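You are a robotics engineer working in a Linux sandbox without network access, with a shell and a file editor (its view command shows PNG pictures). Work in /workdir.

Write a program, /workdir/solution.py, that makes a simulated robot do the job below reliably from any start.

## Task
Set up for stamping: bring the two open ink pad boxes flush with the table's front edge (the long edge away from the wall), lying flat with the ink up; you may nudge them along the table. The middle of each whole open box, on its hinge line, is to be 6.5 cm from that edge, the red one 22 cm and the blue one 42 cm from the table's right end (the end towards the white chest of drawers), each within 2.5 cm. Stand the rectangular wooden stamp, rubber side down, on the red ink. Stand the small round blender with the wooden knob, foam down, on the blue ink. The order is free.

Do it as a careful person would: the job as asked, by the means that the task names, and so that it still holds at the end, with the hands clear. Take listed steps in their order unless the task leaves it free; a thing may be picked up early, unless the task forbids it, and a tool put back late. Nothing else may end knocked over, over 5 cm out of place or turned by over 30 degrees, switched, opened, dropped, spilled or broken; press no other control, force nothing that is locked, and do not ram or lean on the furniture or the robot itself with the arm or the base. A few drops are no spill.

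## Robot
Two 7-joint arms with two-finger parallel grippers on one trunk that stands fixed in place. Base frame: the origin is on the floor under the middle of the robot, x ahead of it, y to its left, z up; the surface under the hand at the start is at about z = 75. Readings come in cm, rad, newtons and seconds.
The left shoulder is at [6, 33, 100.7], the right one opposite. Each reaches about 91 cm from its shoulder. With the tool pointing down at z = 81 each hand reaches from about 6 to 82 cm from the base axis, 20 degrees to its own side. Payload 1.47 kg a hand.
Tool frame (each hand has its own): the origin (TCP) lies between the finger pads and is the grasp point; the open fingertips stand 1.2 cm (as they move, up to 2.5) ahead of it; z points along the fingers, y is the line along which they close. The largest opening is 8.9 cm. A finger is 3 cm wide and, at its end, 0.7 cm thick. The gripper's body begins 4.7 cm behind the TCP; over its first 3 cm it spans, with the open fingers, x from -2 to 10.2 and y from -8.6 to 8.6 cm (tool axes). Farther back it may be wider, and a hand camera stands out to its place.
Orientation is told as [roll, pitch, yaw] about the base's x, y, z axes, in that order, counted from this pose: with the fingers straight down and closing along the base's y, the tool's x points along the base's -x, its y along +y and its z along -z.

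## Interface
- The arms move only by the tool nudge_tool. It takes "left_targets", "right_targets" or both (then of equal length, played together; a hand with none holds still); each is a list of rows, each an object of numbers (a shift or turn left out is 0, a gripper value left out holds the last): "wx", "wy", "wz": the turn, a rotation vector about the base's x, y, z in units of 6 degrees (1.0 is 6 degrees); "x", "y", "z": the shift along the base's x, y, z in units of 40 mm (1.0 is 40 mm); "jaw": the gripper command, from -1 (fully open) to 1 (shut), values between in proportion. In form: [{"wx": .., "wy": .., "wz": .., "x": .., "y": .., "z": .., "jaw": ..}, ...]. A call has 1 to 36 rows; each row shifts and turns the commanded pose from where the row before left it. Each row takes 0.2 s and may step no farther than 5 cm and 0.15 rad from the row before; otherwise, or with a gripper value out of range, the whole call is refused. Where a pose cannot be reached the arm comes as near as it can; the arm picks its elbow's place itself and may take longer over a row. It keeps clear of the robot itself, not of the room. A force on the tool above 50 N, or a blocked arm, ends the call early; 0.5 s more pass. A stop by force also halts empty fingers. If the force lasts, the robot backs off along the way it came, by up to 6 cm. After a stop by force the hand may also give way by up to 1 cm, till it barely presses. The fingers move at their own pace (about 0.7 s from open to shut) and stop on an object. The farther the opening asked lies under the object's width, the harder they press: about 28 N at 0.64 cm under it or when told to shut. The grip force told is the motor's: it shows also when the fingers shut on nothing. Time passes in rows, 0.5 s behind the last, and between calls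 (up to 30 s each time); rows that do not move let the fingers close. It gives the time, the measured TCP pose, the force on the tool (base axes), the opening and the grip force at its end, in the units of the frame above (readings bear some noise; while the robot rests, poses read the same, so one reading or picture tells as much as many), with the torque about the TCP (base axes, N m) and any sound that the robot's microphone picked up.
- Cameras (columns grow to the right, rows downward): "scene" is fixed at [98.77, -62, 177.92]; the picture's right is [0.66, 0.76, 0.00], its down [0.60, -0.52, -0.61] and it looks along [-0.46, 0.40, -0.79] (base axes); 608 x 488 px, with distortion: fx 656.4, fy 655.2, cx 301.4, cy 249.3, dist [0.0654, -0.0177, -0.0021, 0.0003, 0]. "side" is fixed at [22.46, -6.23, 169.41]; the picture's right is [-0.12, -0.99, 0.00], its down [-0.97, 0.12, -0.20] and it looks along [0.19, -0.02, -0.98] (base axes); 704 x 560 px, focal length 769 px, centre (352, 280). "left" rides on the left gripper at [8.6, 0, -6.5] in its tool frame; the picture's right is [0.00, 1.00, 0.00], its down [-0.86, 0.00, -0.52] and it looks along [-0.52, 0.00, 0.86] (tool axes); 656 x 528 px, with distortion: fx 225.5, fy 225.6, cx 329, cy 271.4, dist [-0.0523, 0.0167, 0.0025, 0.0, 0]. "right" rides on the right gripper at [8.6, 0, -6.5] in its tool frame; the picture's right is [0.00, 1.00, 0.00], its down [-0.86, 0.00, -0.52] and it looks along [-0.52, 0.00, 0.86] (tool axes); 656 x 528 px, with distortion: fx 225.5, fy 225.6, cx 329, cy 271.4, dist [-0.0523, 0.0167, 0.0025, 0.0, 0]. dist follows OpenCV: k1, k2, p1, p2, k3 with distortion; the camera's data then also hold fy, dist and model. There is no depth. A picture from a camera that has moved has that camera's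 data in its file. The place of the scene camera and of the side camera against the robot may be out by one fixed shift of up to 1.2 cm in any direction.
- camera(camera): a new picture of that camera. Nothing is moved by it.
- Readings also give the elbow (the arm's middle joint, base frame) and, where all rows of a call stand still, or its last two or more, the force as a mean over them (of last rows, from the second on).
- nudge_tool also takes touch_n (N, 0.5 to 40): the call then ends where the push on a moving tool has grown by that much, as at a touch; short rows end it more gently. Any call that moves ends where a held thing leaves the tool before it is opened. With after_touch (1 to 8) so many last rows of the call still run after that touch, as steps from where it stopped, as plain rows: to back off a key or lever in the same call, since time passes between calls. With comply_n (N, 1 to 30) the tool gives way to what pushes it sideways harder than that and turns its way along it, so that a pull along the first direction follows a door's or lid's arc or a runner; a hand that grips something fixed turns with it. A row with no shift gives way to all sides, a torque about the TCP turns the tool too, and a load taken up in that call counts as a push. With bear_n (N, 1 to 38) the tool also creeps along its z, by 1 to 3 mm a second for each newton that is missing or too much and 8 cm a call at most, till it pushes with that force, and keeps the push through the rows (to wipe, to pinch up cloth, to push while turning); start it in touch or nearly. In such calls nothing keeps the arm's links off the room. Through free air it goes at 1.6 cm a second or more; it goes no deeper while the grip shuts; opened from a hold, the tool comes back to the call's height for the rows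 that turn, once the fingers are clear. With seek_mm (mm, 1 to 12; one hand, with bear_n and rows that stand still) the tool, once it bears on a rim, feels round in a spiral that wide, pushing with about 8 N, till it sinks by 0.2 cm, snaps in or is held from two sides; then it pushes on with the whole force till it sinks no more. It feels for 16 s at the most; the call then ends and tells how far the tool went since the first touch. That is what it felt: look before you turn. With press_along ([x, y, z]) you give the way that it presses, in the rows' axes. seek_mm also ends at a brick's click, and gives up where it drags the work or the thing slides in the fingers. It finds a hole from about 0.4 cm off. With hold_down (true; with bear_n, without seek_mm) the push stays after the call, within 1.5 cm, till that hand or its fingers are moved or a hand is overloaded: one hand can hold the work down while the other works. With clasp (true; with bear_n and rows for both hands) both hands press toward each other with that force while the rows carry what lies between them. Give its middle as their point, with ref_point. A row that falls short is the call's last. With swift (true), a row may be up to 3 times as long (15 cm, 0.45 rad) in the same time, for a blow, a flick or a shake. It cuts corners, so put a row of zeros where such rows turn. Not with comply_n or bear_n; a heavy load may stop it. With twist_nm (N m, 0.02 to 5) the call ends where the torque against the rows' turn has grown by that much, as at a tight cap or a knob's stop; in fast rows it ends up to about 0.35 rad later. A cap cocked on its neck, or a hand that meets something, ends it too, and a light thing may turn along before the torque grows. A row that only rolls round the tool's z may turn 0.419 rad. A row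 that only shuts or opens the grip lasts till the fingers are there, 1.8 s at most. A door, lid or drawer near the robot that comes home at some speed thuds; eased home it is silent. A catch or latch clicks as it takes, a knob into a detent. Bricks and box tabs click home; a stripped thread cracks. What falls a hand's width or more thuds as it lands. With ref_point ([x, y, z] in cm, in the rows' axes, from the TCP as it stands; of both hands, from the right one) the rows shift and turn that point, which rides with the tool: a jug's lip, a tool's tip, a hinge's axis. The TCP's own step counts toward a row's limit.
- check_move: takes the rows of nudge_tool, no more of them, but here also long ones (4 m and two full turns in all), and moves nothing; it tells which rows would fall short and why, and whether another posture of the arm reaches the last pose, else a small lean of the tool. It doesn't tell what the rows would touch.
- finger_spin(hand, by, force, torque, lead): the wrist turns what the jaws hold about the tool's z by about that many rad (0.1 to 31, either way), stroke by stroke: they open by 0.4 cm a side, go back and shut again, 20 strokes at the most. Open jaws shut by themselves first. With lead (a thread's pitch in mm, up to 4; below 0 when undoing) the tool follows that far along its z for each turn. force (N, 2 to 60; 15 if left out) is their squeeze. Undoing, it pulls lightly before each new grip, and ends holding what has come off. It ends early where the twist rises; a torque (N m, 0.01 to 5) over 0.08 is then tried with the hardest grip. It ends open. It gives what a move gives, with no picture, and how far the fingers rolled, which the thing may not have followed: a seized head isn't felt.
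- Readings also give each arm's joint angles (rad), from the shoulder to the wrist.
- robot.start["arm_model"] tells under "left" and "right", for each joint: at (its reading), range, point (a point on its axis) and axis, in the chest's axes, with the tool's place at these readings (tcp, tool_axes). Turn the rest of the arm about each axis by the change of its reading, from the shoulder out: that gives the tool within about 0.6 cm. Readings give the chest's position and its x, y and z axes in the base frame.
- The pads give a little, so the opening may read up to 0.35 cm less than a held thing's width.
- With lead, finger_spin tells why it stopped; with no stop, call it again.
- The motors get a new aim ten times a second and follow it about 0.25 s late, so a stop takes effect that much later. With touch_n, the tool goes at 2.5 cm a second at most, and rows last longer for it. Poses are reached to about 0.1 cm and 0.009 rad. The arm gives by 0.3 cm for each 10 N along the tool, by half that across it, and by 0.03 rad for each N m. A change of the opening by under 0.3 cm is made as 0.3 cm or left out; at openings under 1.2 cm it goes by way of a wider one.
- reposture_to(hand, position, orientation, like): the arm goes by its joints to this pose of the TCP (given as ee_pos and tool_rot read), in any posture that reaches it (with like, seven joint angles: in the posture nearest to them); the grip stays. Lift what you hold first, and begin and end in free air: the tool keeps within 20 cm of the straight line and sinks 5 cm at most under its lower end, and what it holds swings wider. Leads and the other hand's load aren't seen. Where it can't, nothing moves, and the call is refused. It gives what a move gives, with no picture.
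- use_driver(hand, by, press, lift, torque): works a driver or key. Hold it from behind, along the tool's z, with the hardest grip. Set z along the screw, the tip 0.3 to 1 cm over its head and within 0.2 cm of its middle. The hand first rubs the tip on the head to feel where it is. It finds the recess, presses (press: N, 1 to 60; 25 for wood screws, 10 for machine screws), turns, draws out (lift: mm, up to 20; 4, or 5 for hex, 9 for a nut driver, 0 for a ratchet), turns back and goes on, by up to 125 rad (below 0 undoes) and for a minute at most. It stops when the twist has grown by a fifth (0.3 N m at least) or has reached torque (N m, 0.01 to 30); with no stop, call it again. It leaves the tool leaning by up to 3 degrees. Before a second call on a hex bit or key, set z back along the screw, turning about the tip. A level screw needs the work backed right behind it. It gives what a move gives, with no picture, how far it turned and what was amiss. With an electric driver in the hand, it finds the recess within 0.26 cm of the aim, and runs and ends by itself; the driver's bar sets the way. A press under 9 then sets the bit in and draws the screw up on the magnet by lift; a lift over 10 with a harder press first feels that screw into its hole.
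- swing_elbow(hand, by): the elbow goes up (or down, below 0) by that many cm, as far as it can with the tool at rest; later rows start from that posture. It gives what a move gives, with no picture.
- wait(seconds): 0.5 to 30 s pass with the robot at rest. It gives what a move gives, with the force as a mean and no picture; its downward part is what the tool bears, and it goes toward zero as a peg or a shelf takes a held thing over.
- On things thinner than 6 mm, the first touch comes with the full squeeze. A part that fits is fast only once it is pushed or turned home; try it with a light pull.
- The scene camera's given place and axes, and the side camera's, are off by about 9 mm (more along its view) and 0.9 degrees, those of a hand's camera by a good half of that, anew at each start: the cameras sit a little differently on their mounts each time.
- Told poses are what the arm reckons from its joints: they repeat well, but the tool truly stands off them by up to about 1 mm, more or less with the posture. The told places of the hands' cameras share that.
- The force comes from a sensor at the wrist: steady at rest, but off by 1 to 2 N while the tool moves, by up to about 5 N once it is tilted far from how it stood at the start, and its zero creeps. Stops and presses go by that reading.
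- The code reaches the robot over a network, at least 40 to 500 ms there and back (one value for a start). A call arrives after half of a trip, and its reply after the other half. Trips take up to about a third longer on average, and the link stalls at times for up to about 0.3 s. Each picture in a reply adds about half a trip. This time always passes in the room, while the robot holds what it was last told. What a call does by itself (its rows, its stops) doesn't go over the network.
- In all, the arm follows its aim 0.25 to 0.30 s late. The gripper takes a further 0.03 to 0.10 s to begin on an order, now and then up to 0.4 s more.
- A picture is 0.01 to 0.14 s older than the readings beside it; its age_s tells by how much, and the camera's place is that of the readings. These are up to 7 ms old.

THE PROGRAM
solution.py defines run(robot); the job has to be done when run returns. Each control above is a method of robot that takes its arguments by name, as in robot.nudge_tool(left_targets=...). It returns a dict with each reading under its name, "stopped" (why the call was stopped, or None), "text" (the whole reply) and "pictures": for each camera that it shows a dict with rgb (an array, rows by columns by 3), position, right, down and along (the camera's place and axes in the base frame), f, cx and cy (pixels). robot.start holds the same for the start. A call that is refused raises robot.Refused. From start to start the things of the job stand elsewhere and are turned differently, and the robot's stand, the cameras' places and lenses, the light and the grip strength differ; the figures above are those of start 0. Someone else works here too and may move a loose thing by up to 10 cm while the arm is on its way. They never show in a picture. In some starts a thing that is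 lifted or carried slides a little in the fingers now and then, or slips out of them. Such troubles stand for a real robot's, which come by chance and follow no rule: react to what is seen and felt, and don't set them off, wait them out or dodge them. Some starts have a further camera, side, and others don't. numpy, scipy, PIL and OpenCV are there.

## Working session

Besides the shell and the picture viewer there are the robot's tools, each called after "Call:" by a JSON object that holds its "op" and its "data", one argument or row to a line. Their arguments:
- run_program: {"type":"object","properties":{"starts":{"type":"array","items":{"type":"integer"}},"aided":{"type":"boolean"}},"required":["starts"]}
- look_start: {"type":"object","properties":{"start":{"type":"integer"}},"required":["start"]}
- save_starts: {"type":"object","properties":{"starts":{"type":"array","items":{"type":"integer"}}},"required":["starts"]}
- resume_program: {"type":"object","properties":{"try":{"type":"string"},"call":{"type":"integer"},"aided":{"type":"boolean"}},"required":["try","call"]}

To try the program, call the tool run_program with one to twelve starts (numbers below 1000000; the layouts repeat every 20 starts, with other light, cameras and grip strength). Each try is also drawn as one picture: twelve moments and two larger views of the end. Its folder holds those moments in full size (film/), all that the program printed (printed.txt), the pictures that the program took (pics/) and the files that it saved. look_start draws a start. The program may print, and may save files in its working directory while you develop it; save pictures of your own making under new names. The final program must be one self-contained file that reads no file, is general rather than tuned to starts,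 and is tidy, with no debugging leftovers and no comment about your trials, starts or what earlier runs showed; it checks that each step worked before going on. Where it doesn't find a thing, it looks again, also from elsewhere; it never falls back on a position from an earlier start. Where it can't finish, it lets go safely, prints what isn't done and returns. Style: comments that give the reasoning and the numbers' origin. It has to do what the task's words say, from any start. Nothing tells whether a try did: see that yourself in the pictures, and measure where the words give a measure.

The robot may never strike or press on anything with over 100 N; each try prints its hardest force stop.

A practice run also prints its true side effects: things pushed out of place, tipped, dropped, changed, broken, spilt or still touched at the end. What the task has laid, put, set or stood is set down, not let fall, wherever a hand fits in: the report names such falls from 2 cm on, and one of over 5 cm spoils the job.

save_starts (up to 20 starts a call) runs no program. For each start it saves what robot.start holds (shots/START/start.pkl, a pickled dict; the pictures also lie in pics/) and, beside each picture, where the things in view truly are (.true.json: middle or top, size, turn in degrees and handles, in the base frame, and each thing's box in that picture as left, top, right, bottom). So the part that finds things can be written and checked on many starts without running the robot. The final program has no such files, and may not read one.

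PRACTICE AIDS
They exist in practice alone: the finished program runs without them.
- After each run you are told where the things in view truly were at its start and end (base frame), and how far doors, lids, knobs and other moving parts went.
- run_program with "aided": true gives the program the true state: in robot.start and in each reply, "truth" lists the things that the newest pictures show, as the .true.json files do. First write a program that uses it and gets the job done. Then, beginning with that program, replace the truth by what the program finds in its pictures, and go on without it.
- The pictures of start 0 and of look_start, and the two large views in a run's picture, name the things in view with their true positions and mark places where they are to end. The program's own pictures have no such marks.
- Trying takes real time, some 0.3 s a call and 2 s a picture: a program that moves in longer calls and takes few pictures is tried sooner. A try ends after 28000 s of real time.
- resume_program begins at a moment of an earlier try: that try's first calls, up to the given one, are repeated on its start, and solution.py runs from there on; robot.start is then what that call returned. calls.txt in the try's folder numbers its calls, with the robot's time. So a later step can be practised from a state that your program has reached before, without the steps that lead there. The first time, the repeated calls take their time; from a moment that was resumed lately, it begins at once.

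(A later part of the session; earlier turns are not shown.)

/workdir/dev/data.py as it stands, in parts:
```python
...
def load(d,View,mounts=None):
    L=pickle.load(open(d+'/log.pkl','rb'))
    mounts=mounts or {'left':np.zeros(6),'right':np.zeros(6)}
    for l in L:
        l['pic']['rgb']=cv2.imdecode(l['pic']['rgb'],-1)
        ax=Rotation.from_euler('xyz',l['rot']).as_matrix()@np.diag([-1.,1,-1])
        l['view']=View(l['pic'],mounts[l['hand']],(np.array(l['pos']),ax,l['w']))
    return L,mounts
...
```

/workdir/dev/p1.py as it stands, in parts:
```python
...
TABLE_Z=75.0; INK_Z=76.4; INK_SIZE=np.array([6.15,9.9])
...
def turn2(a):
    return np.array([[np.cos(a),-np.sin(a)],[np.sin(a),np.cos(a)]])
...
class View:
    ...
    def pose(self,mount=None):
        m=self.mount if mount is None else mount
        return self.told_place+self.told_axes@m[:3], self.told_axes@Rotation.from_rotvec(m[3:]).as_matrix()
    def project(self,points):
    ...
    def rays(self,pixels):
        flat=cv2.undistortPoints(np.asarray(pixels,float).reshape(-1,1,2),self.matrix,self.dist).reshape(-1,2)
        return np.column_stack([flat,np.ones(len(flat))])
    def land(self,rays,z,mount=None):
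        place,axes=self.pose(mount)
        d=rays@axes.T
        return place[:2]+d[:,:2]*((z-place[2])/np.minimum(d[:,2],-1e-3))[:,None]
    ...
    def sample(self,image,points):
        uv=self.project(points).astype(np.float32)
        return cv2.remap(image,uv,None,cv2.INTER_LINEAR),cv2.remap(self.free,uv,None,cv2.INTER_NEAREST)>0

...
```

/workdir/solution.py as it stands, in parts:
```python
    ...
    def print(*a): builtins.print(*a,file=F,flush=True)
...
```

View /workdir/v/w.jpg

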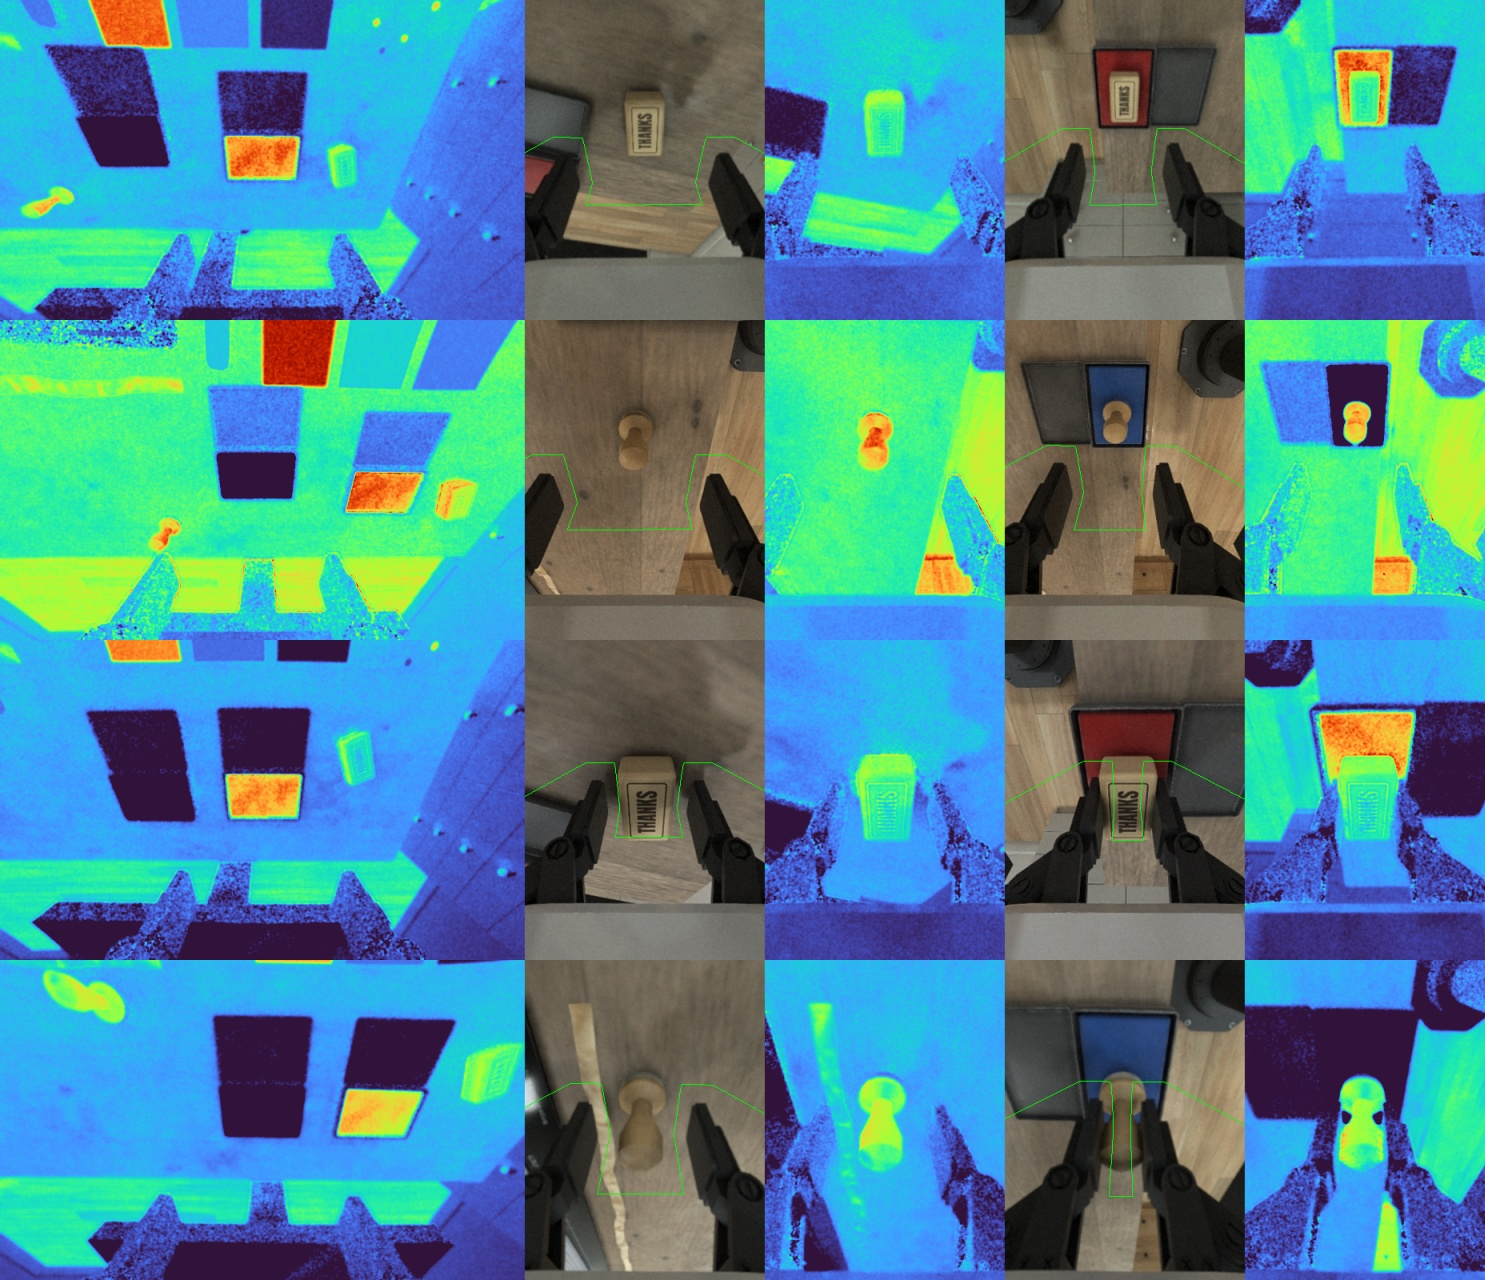

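```bash
cd /workdir/dev; cat > p2.py <<'E'
from p1 import *
from scipy.optimize import minimize
def hues(rgb):
    l=np.log(cv2.GaussianBlur(rgb.astype('f4'),(0,0),.9)+4)
    return np.dstack([(l[...,0]+l[...,1])/2-l[...,2], l[...,0]-l[...,1]])
def grid(xs,ys,z=TABLE_Z):
    X,Y=np.meshgrid(xs,ys,indexing='ij'); return np.stack([X,Y,np.full_like(X,z)],-1)
def table_hue(view,inks):
    pts=np.concatenate([grid(np.arange(-9,12,.4)+p[0],np.arange(-14,14,.4)+p[1]) for p in inks])
    val,ok=view.sample(view.hue,pts)
    for p in inks: ok&=(np.abs(pts[...,0]-p[0]-3.6)>8.5)|(np.abs(pts[...,1]-p[1])>7)
    return np.median(val[ok],0) if ok.sum()>50 else None
def find_table(views,inks):
    front=min(p[0] for p in inks); right=min(p[1] for p in inks)
    step=.2
    xs=np.arange(-35,30,step); ys=np.arange(-50,40,step)
    def profile(angle):
        pts=grid(xs,ys); pts[...,:2]=pts[...,:2]@turn2(angle).T+(front,right)
        tot=np.zeros(pts.shape[:2],'f4'); cnt=tot.copy()
        for v in views:
            val,ok=v.sample(v.tableness,pts)
            ok&=np.linalg.norm(pts[...,:2]-v.told_place[:2],axis=-1)<2.2*(v.told_place[2]-TABLE_Z)
            tot+=val*ok; cnt+=ok
        return tot,cnt
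    tot,cnt=profile(0)
    def step_up(tot,cnt):
        p=tot.sum(1)/(cnt.sum(1)+30)
        k=np.r_[np.ones(5),0,-np.ones(5)]/5
        s=np.convolve(p,k,'same'); seen=cv2.erode((cnt.sum(1)>30).astype('u1')[:,None],np.ones((13,1)),borderValue=0)[:,0]
        return s*seen
    c=(float(np.argmin(np.abs(ys))),float(np.argmin(np.abs(xs))))
    best=None
    for deg in np.arange(-15,15.1,.5):
        A=cv2.getRotationMatrix2D(c,-deg,1)
        t,n=[cv2.warpAffine(m,A,m.shape[::-1]) for m in (tot,cnt)]
        cols=ys>-8
        s=step_up(t[:,cols],n[:,cols])*(xs<0); i=s.argmax()
        if best is None or s[i]>best[0]: best=(s[i],deg,i,t,n,s)
    s1,deg,i,t,n,sa=best
    rows=(xs>xs[i]+1)&(xs<xs[i]+30)
    s=step_up(t[rows].T,n[rows].T)*(ys<-4); j=s.argmax()
    sec=lambda s,i:np.max(s*(np.abs(np.arange(len(s))-i)>10))
    return turn2(np.radians(deg))@(xs[i],ys[j])+(front,right),deg,s1,sec(sa,i),s[j],sec(s,j),tot/(cnt+1e-3)
E
cat > t3.py <<'E'
from p2 import *; from data import *
import time
np.set_printoptions(precision=2,suppress=True,linewidth=200)
M=pickle.load(open('mounts.pkl','rb')); ims=[]
for d in DIRS:
    L,_=load(d,View,M[d]); T=L[0]['truth']; t0=time.time()
    inks=[np.array(T['ink '+c]['top']) for c in ('red','blue')]
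    V=[l['view'] for l in L if l['tag'].startswith('cal')]
    lv=[]
    for v in V:
        v.hue=hues(v.rgb); h=table_hue(v,inks); lv.append(h[0])
        v.tableness=np.exp(-((v.hue[...,0]-h[0])/.09)**2)
    r=find_table(V,inks)
    tab=np.array(T['right end of the table']['top'][:2])-(13,33)
    print(d[-7:],r[0]-tab,np.array(r[1:6]),np.array(lv),round(time.time()-t0,2)); ims.append(r[6])
cv2.imwrite('../v/w.jpg',(np.hstack(ims[2:5])*255).astype('u1'))
E
python3 t3.py
```

```text
_start0 [-0.41 -0.37] [-0.5   0.53  0.19  0.22  0.1 ] [0.27 0.27 0.28 0.22 0.22 0.22] 0.15
_start1 [-0.2 -0.2] [0.   0.58 0.12 0.3  0.09] [0.26 0.26 0.26 0.28 0.28 0.28] 0.12
start22 [-0.1 -0.2] [0.   0.52 0.09 0.49 0.06] [0.15 0.14 0.15 0.13 0.13 0.14] 0.12
start23 [-0.31  0.22] [-0.5   0.51  0.07  0.33  0.09] [0.24 0.23 0.24 0.26 0.26 0.26] 0.12
start24 [ 0.  -0.1] [0.   0.56 0.05 0.39 0.11] [0.22 0.21 0.22 0.33 0.33 0.33] 0.11
start25 [-0.52  0.03] [-0.5   0.4   0.12  0.34  0.1 ] [0.1  0.09 0.11 0.29 0.27 0.28] 0.12
start26 [-0.6  -0.06] [-0.5   0.48  0.13  0.34  0.13] [0.16 0.16 0.17 0.2  0.19 0.19] 0.12
start27 [-0.1  0.1] [0.   0.56 0.17 0.32 0.09] [0.18 0.17 0.17 0.18 0.18 0.19] 0.12
start28 [-0.1 -0.1] [0.   0.44 0.12 0.48 0.11] [0.15 0.14 0.15 0.16 0.15 0.16] 0.13
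start29 [-0.1  0. ] [0.   0.49 0.09 0.28 0.08] [0.22 0.21 0.22 0.25 0.24 0.25] 0.12
start30 [ 0.  -0.2] [0.   0.5  0.08 0.27 0.12] [0.31 0.3  0.31 0.31 0.31 0.31] 0.12
```

View /workdir/v/w.jpg

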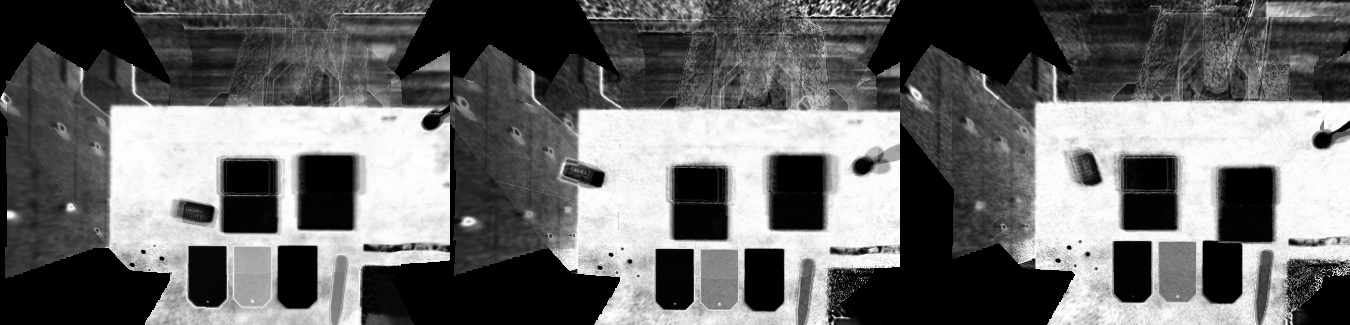

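```bash
cd /workdir/dev; cat > t4.py <<'E'
from p2 import *; from data import *
np.set_printoptions(precision=2,suppress=True,linewidth=200)
M=pickle.load(open('mounts.pkl','rb'))
ims=[];tops=[]
for d in DIRS[:11]:
    L,_=load(d,View,M[d])
    for l in L:
        if l['hand']=='left' and l['tag'] in('tooldown',) and len(ims)<5:
            v=l['view']; t=l['truth']['foam ink blender']; c=np.array(t['centre']); c[2]=75
            uv=v.project(c+[0,0,3]); o=np.round(uv).astype(int)-70
            im=cv2.resize(v.rgb[o[1]:o[1]+140,o[0]+20:o[0]+120,::-1],None,fx=3,fy=3,interpolation=cv2.INTER_CUBIC)
            im=np.clip(im*1.5,0,255).astype('u1')
            a=np.linspace(0,2*np.pi,40)
            for z,r in ((.75,1.6),(1.15,1.65),(2.,.6),(5.1,1.18),(5.8,1.08),(6.1,.8)):
                p=(v.project(c+np.c_[r*np.cos(a),r*np.sin(a),z+0*a])-o-(20,0)+.5)*3-.5
                for q in p: cv2.circle(im,tuple(np.round(q).astype(int)),0,(0,255,0),-1)
            ims.append(im)
        if l['hand']=='right' and l['tag']=='toollow' and len(tops)<5:
            v=l['view']; t=l['truth']['wooden block stamp']; c=np.array(t['centre'])
            p=grid(np.arange(-4,4,.04)+.02,np.arange(-3,3,.04)+.02,77.4); p[...,:2]=p[...,:2]@turn2(np.radians(t['yaw'])).T+c[:2]
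            im=v.sample(v.rgb,p)[0][...,::-1].copy(); im=cv2.resize(im,None,fx=2,fy=2)
            cv2.rectangle(im,(150-80,200-145),(150+80,200+145),(0,255,0),1)
            tops.append(im)
cv2.imwrite('../v/w.jpg',np.vstack([np.hstack(ims),np.hstack(tops)]))
E
python3 t4.py
```

```text
(no output)
```

View /workdir/v/w.jpg

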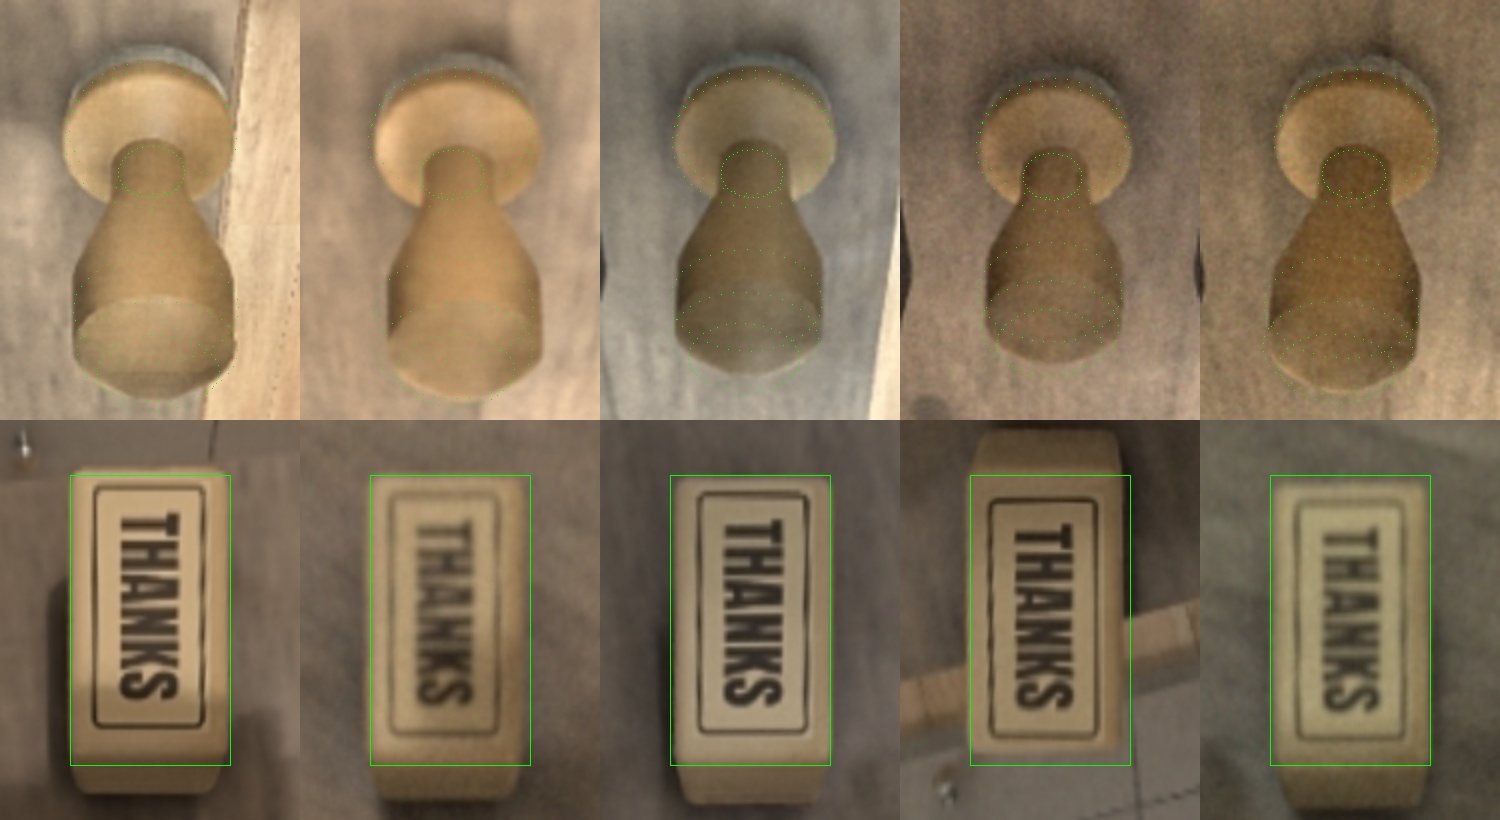

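```bash
cd /workdir/dev; cat > p3.py <<'E'
from p2 import *
def ring(r,z,n=16):
    a=np.arange(n)*2*np.pi/n; return np.c_[r*np.cos(a),r*np.sin(a),np.full(n,z)]
PROFILE=[[(1.6,.7),(1.65,1.15),(.65,1.7)],[(.65,1.7),(.62,2.9)],[(.62,2.9),(1.2,5.),(1.1,5.75),(.2,6.1)]]
BLENDER=[np.vstack([ring(r,z) for r,z in part]) for part in PROFILE]
STAMP=[np.array([(sx*x,sy*y,z) for sx in(-1,1) for sy in(-1,1) for x,y,z in((2.9,1.45,.45),(2.75,1.6,.45),(2.9,1.45,2.25),(2.75,1.6,2.25),(2.75,1.45,2.4))])]
BODY={'stamp':STAMP,'blender':BLENDER}; THR={'stamp':.085,'blender':.14}; MID={'stamp':1.5,'blender':3.}
def rotz(a): 
    m=np.eye(3); m[:2,:2]=turn2(a); return m
def evidence(view,level,thr,on_table):
    y=view.hue[...,0]-level[0]; r=view.hue[...,1]-level[1]
    e=np.clip(np.minimum.reduce([(y-thr)/.04,(.58-y)/.04,(.3-r)/.06,(view.rgb.max(2)-25.)/8]),-1,1).astype('f4')
    e[(e>0)&~on_table]=0
    return e*view.free
class Window:
    def __init__(self,view,e,centre,radius):
        self.view=view
        c=view.project(centre+radius*np.vstack([np.eye(3),-np.eye(3),np.zeros(3)]))
        self.mid=c[-1]; r=np.clip(np.linalg.norm(c-c[-1],axis=1).max(),10,200)
        self.n=200; self.k=self.n/(2*r); self.cm=self.n/2/radius
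        A=np.array([[self.k,0,self.n/2-self.k*self.mid[0]],[0,self.k,self.n/2-self.k*self.mid[1]]])
        self.e=cv2.warpAffine(e,A,(self.n,self.n))
    def draw(self,parts,axes,place):
        m=np.zeros((self.n,self.n),'u1')
        uv=(self.view.project(np.vstack(parts)@axes.T+place)-self.mid)*self.k+self.n/2
        uv=(np.clip(uv,-999,999)*16).astype(np.int32); i=0
        for p in parts:
            cv2.fillConvexPoly(m,cv2.convexHull(uv[i:i+len(p)]),1,cv2.LINE_8,4); i+=len(p)
        return m
    def gain(self,m): return cv2.mean(self.e,m)[0]*cv2.countNonZero(m)
    def quality(self,m):
        d=cv2.distanceTransform(1-m,cv2.DIST_L2,3)/self.cm
        ins=self.e[m>0]; out=self.e[(d>.15)&(d<.9)]
        if len(ins)<20: return 0,0
        wood=np.maximum(ins,0).sum(); known=np.abs(ins).sum()
        return wood/(known+np.maximum(out,0).sum()+1),known/len(ins)
def climb(f,x,steps,rounds=5):
    x=np.array(x,float); best=f(x); steps=np.array(steps,float)
    for _ in range(rounds):
        for _ in range(8):
            moved=False
            for i in range(len(x)):
                for s in(1,-1):
                    t=x.copy(); t[i]+=s*steps[i]; v=f(t)
                    if v>best: best,x,moved=v,t,True; break
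            if not moved: break
        steps/=2
    return x,best
def print_contrast(view,axes,place):
    u=np.linspace(-1.6,1.6,17)
    def band(vs):
        p=np.array([[(a,b,2.4) for a in u] for b in vs])@axes.T+place
        val,ok=view.sample(view.rgb,p); return val[ok].mean() if ok.sum()>8 else np.nan
    return band((-.4,-.2,0,.2,.4))/band((-1.3,-.8,.8,1.3))
def find_tool(view,name,level,on_table,support):
    e=evidence(view,level,THR[name],on_table)
    mask=cv2.morphologyEx((e>0).astype('u1'),cv2.MORPH_OPEN,np.ones((3,3)))
    n,lab,stats,mid=cv2.connectedComponentsWithStats(mask)
    out=[]; place,_=view.pose()
    for i in range(1,n):
        if stats[i,4]<40: continue
        ray=view.rays(mid[i]); xy=view.land(ray,75+MID[name])[0]
        xy=view.land(ray,support(xy)+MID[name])[0]; z=support(xy)
        c=np.r_[xy,z+MID[name]]; dist=np.linalg.norm(c-place)
        area=stats[i,4]*(dist/view.matrix[0,0])**2/np.linalg.norm(ray)**3
        if not 3<area<40 or dist>55 or dist>2.3*(place[2]-75): continue
        w=Window(view,e,c,6.)
        parts=BODY[name]
        if name=='stamp':
            f=lambda x:w.gain(w.draw(parts,rotz(x[2]),(x[0],x[1],z)))
            a=max(np.arange(0,np.pi,np.pi/8),key=lambda a:f((*xy,a)))
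            x,g=climb(f,(*xy,a),(.5,.5,.2))
        else:
            f=lambda x:w.gain(w.draw(parts,np.eye(3),(x[0],x[1],z)))
            x,g=climb(f,xy,(.6,.6)); x=np.r_[x,0]
        q,seen=w.quality(w.draw(parts,rotz(x[2]),(x[0],x[1],z)))
        out.append((q,seen,x,area,dist,print_contrast(view,rotz(x[2]),np.r_[x[:2],z]) if name=='stamp' else 0))
    return out
E
cat > t5.py <<'E'
from p3 import *; from data import *
import time,sys,collections
np.set_printoptions(precision=2,suppress=True,linewidth=200)
M=pickle.load(open('mounts.pkl','rb'))
R=collections.defaultdict(list); F=collections.defaultdict(list); t0=time.time(); nv=0
for d in DIRS:
    L,_=load(d,View,M[d]); T=L[0]['truth']
    tab=np.array(T['right end of the table']['top'][:2])-(13,33)
    for l in L:
        if l['tag'] in('toolgrip','toolup','toolover','toolset','boxgrip','boxend'): continue
        v=l['view']; T=l['truth']; inks=[np.array(T['ink '+c]['top']) for c in ('red','blue')]; nv+=1
        v.hue=hues(v.rgb)
        H,W=v.free.shape; px=np.stack(np.meshgrid(np.arange(0,W,2)+.5,np.arange(0,H,2)+.5),-1)
        xy=v.land(v.rays(px),75).reshape(H//2,W//2,2)-tab
        on=cv2.resize(((xy[...,0]>.3)&(xy[...,1]>.3)&(xy[...,0]<45)&(xy[...,1]<100)).astype('u1'),(W,H),interpolation=cv2.INTER_NEAREST)>0
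        val,ok=v.sample(v.hue,grid(np.arange(1,26,.5)+tab[0],np.arange(1,80,.5)+tab[1])); 
        h,b=np.histogram(val[ok][:,0],np.arange(-.2,.8,.02)); pk=b[np.convolve(h,np.ones(5),'same').argmax()]+.01
        level=np.median(val[ok][np.abs(val[ok][:,0]-pk)<.08],0)
        sup=lambda p:76.4 if any(abs(p[0]-k[0])<3.6 and abs(p[1]-k[1])<5.5 for k in inks) else 75
        for name,key in(('stamp','wooden block stamp'),('blender','foam ink blender')):
            t=T[key]; c=np.array(t['centre']); hit=False
            for q,seen,x,area,dist,pc in find_tool(v,name,level,on,sup):
                err=x[:2]-c[:2]
                if np.linalg.norm(err)<2.5:
                    dr=c[:2]-v.told_place[:2]; dr/=np.linalg.norm(dr); hit=True
                    R[name,l['tag'],l['hand']].append((q,seen,np.linalg.norm(err),err@dr,abs((np.degrees(x[2])-t['yaw']+90)%180-90)*(name=='stamp'),area,dist,pc))
                else: F[name].append((q,seen,area,dist,pc,*(x[:2]-tab)))
print((time.time()-t0)/nv)
for k in sorted(R):
    a=np.array(R[k]); print(*k,len(a),'q',np.array([a[:,0].min(),np.median(a[:,0])]),'seen %.2f'%a[:,1].min(),'err %.2f/%.2f along %.2f yaw %.1f'%(np.median(a[:,2]),a[:,2].max(),np.median(a[:,3]),a[:,4].max()),'pc %.2f'%np.nanmax(a[:,7]))
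for k in F:
    a=np.array(F[k]); print(k,len(a)); print(a[np.argsort(-a[:,0])[:6]])
E
python3 t5.py
```

```text
0.05680174590977094
blender boxcheck left 9 q [0.77 0.88] seen 0.27 err 0.17/0.30 along -0.01 yaw 0.0 pc 0.00
blender boxhigh left 5 q [0.91 0.95] seen 0.29 err 0.13/0.23 along 0.11 yaw 0.0 pc 0.00
blender cal0 left 10 q [0.83 0.91] seen 0.63 err 0.11/0.18 along -0.04 yaw 0.0 pc 0.00
blender cal1 left 10 q [0.93 0.97] seen 0.34 err 0.11/0.25 along 0.05 yaw 0.0 pc 0.00
blender cal1 right 9 q [0.91 0.92] seen 0.35 err 0.15/0.29 along -0.09 yaw 0.0 pc 0.00
blender cal2 left 8 q [0.91 0.97] seen 0.13 err 0.13/0.17 along -0.07 yaw 0.0 pc 0.00
blender final left 9 q [0.66 0.73] seen 0.39 err 0.48/0.73 along 0.47 yaw 0.0 pc 0.00
blender final right 9 q [0.63 0.69] seen 0.42 err 0.52/0.85 along 0.52 yaw 0.0 pc 0.00
blender toolcheck left 11 q [0.57 0.72] seen 0.73 err 0.24/0.44 along 0.24 yaw 0.0 pc 0.00
blender tooldown left 11 q [0.77 0.91] seen 0.70 err 0.07/0.20 along 0.00 yaw 0.0 pc 0.00
blender toolhigh left 11 q [0.9  0.95] seen 0.75 err 0.08/0.13 along -0.03 yaw 0.0 pc 0.00
blender toollow left 11 q [0.92 0.94] seen 0.79 err 0.06/0.13 along -0.05 yaw 0.0 pc 0.00
stamp boxcheck right 4 q [0.97 0.99] seen 0.19 err 0.81/1.62 along 0.44 yaw 89.5 pc 0.72
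stamp boxhigh right 11 q [0.9  0.99] seen 0.47 err 0.23/0.70 along -0.19 yaw 2.5 pc 0.93
stamp cal0 right 11 q [0.87 0.99] seen 0.47 err 0.21/0.56 along -0.16 yaw 1.9 pc 0.85
stamp cal1 left 7 q [0.95 0.99] seen 0.45 err 0.18/0.32 along -0.08 yaw 2.4 pc 0.93
stamp cal1 right 11 q [0.63 0.89] seen 0.59 err 0.23/0.49 along -0.10 yaw 2.6 pc 0.94
stamp cal2 left 1 q [0.99 0.99] seen 0.95 err 0.58/0.58 along -0.57 yaw 0.1 pc 1.05
stamp cal2 right 8 q [0.52 0.96] seen 0.30 err 0.16/0.25 along -0.10 yaw 1.2 pc 0.62
stamp final left 9 q [0.55 0.93] seen 0.46 err 0.27/0.32 along 0.26 yaw 1.4 pc 0.73
stamp final right 9 q [0.59 0.79] seen 0.41 err 0.29/0.38 along 0.24 yaw 1.1 pc 0.73
stamp toolcheck right 11 q [0.25 0.38] seen 0.53 err 0.15/0.31 along 0.13 yaw 3.9 pc 0.71
stamp tooldown right 11 q [0.77 0.87] seen 0.44 err 1.17/1.87 along -0.85 yaw 82.9 pc 0.92
stamp toolhigh right 11 q [0.4  0.77] seen 0.48 err 0.13/0.24 along -0.06 yaw 1.2 pc 0.73
stamp toollow right 12 q [0.54 0.79] seen 0.46 err 0.13/0.27 along 0.03 yaw 1.7 pc 0.62
blender 189
[[ 0.96  0.13  4.06 29.47  0.   29.47 34.53]
 [ 0.81  0.23  3.31 30.77  0.   36.5  34.6 ]
 [ 0.81  0.39  7.37 31.34  0.   16.52  7.85]
 [ 0.78  0.17  4.54 14.7   0.   28.47 39.31]
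 [ 0.77  0.18  3.62 10.44  0.   29.34 38.63]
 [ 0.77  0.12  4.39 14.98  0.   28.18 38.68]]
stamp 249
[[ 0.99  0.33  5.86 33.28   nan 34.65 40.27]
 [ 0.99  0.48 13.41 29.05  1.   29.42 38.38]
 [ 0.99  0.35  6.2  32.94   nan 34.43 34.77]
 [ 0.98  0.43  7.66 33.9   0.98 34.21 34.89]
 [ 0.98  0.24 10.46 18.62   nan 28.9  37.42]
 [ 0.98  0.54 10.14 32.65  1.   34.45 34.82]]
```

```bash
cd /workdir/dev; cat > t6.py <<'E'
from p3 import *; from data import *
import collections
np.set_printoptions(precision=2,suppress=True,linewidth=200)
M=pickle.load(open('mounts.pkl','rb'))
R=collections.defaultdict(list)
for d in DIRS:
    L,_=load(d,View,M[d]); T=L[0]['truth']
    tab=np.array(T['right end of the table']['top'][:2])-(13,33)
    for l in L:
        if l['tag'] in('toolgrip','toolup','toolover','toolset','boxgrip','boxend'): continue
        v=l['view']; T=l['truth']
        v.hue=np.dstack([hues(v.rgb),np.log(v.rgb.mean(2)+4).astype('f4')])
        val,ok=v.sample(v.hue,grid(np.arange(1,26,.5)+tab[0],np.arange(1,80,.5)+tab[1])); 
        h,b=np.histogram(val[ok][:,0],np.arange(-.2,.8,.02)); pk=b[np.convolve(h,np.ones(5),'same').argmax()]+.01
        level=np.median(val[ok][np.abs(val[ok][:,0]-pk)<.08],0)
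        def S(k,p):
            if np.linalg.norm(p.reshape(-1,3).mean(0)-v.told_place)>2.3*(v.told_place[2]-75): return
            val,ok=v.sample(v.hue,p)
            if ok.mean()>.7: R[k].append(np.median(val[ok],0)-level); return R[k][-1]
        t=T['wooden block stamp']; c=np.array(t['centre'])
        p=grid(np.arange(-2,2,.2),np.array([-1.3,-.8,.8,1.3]),c[2]+1.2); p[...,:2]=p[...,:2]@turn2(np.radians(t['yaw'])).T+c[:2]; a=S('stamptop',p)
        if c[2]<77:
            p=grid(np.arange(-2,2,.2),np.array([-4.,4.]),75); p[...,:2]=p[...,:2]@turn2(np.radians(t['yaw'])).T+c[:2]; b=S('nearstamp',p)
            if a is not None and b is not None: R['diff'].append(a-b)
        c=np.array(T['foam ink blender']['centre'])
        S('knob',grid(np.arange(-.5,.5,.2)+c[0],np.arange(-.5,.5,.2)+c[1],c[2]+2.9))
        S('neck',grid(np.arange(-.3,.3,.2)+c[0],np.arange(-.3,.3,.2)+c[1],c[2]))
        S('kraft',grid(np.arange(29,33,.3)+tab[0],np.arange(35,40,.3)+tab[1]))
        S('floor',grid(np.arange(-3,-1,.3)+tab[0],np.arange(0,70,.3)+tab[1]))
        for x in range(2,26,4):
            for y in list(range(1,5,3))+list(range(66,75,4)): S('table',grid(np.arange(0,2,.3)+x+tab[0],np.arange(0,2,.3)+y+tab[1]))
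for k in R:
    a=np.array(R[k]); print(k,len(a),*[np.percentile(a[:,i],[0,5,50,95,100]) for i in range(3)])
E
python3 t6.py
```

```text
stamptop 102 [0.05 0.06 0.1  0.14 0.17] [-0.01 -0.    0.01  0.03  0.04] [-0.28 -0.05  0.31  0.5   0.56]
nearstamp 64 [-0.04 -0.03  0.    0.06  0.1 ] [-0.02 -0.01  0.    0.02  0.03] [-0.26 -0.2  -0.06  0.09  0.16]
diff 62 [0.04 0.04 0.1  0.13 0.16] [-0.01 -0.01  0.01  0.03  0.04] [0.01 0.14 0.37 0.49 0.54]
kraft 97 [0.43 0.43 0.45 0.47 0.47] [0.08 0.09 0.1  0.12 0.13] [-0.07  0.05  0.13  0.19  0.25]
table 1932 [-0.09 -0.03 -0.01  0.03  0.33] [-0.05 -0.02 -0.    0.02  0.13] [-0.69 -0.15  0.04  0.22  0.41]
knob 82 [0.13 0.15 0.19 0.21 0.24] [0.03 0.04 0.06 0.08 0.09] [-0.3  -0.22  0.14  0.29  0.36]
neck 102 [0.18 0.21 0.28 0.36 0.38] [0.06 0.08 0.11 0.14 0.15] [-0.66 -0.59 -0.33 -0.05  0.21]
floor 16 [0.1  0.1  0.12 0.13 0.13] [0.04 0.04 0.05 0.06 0.06] [0.06 0.06 0.11 0.16 0.16]
```

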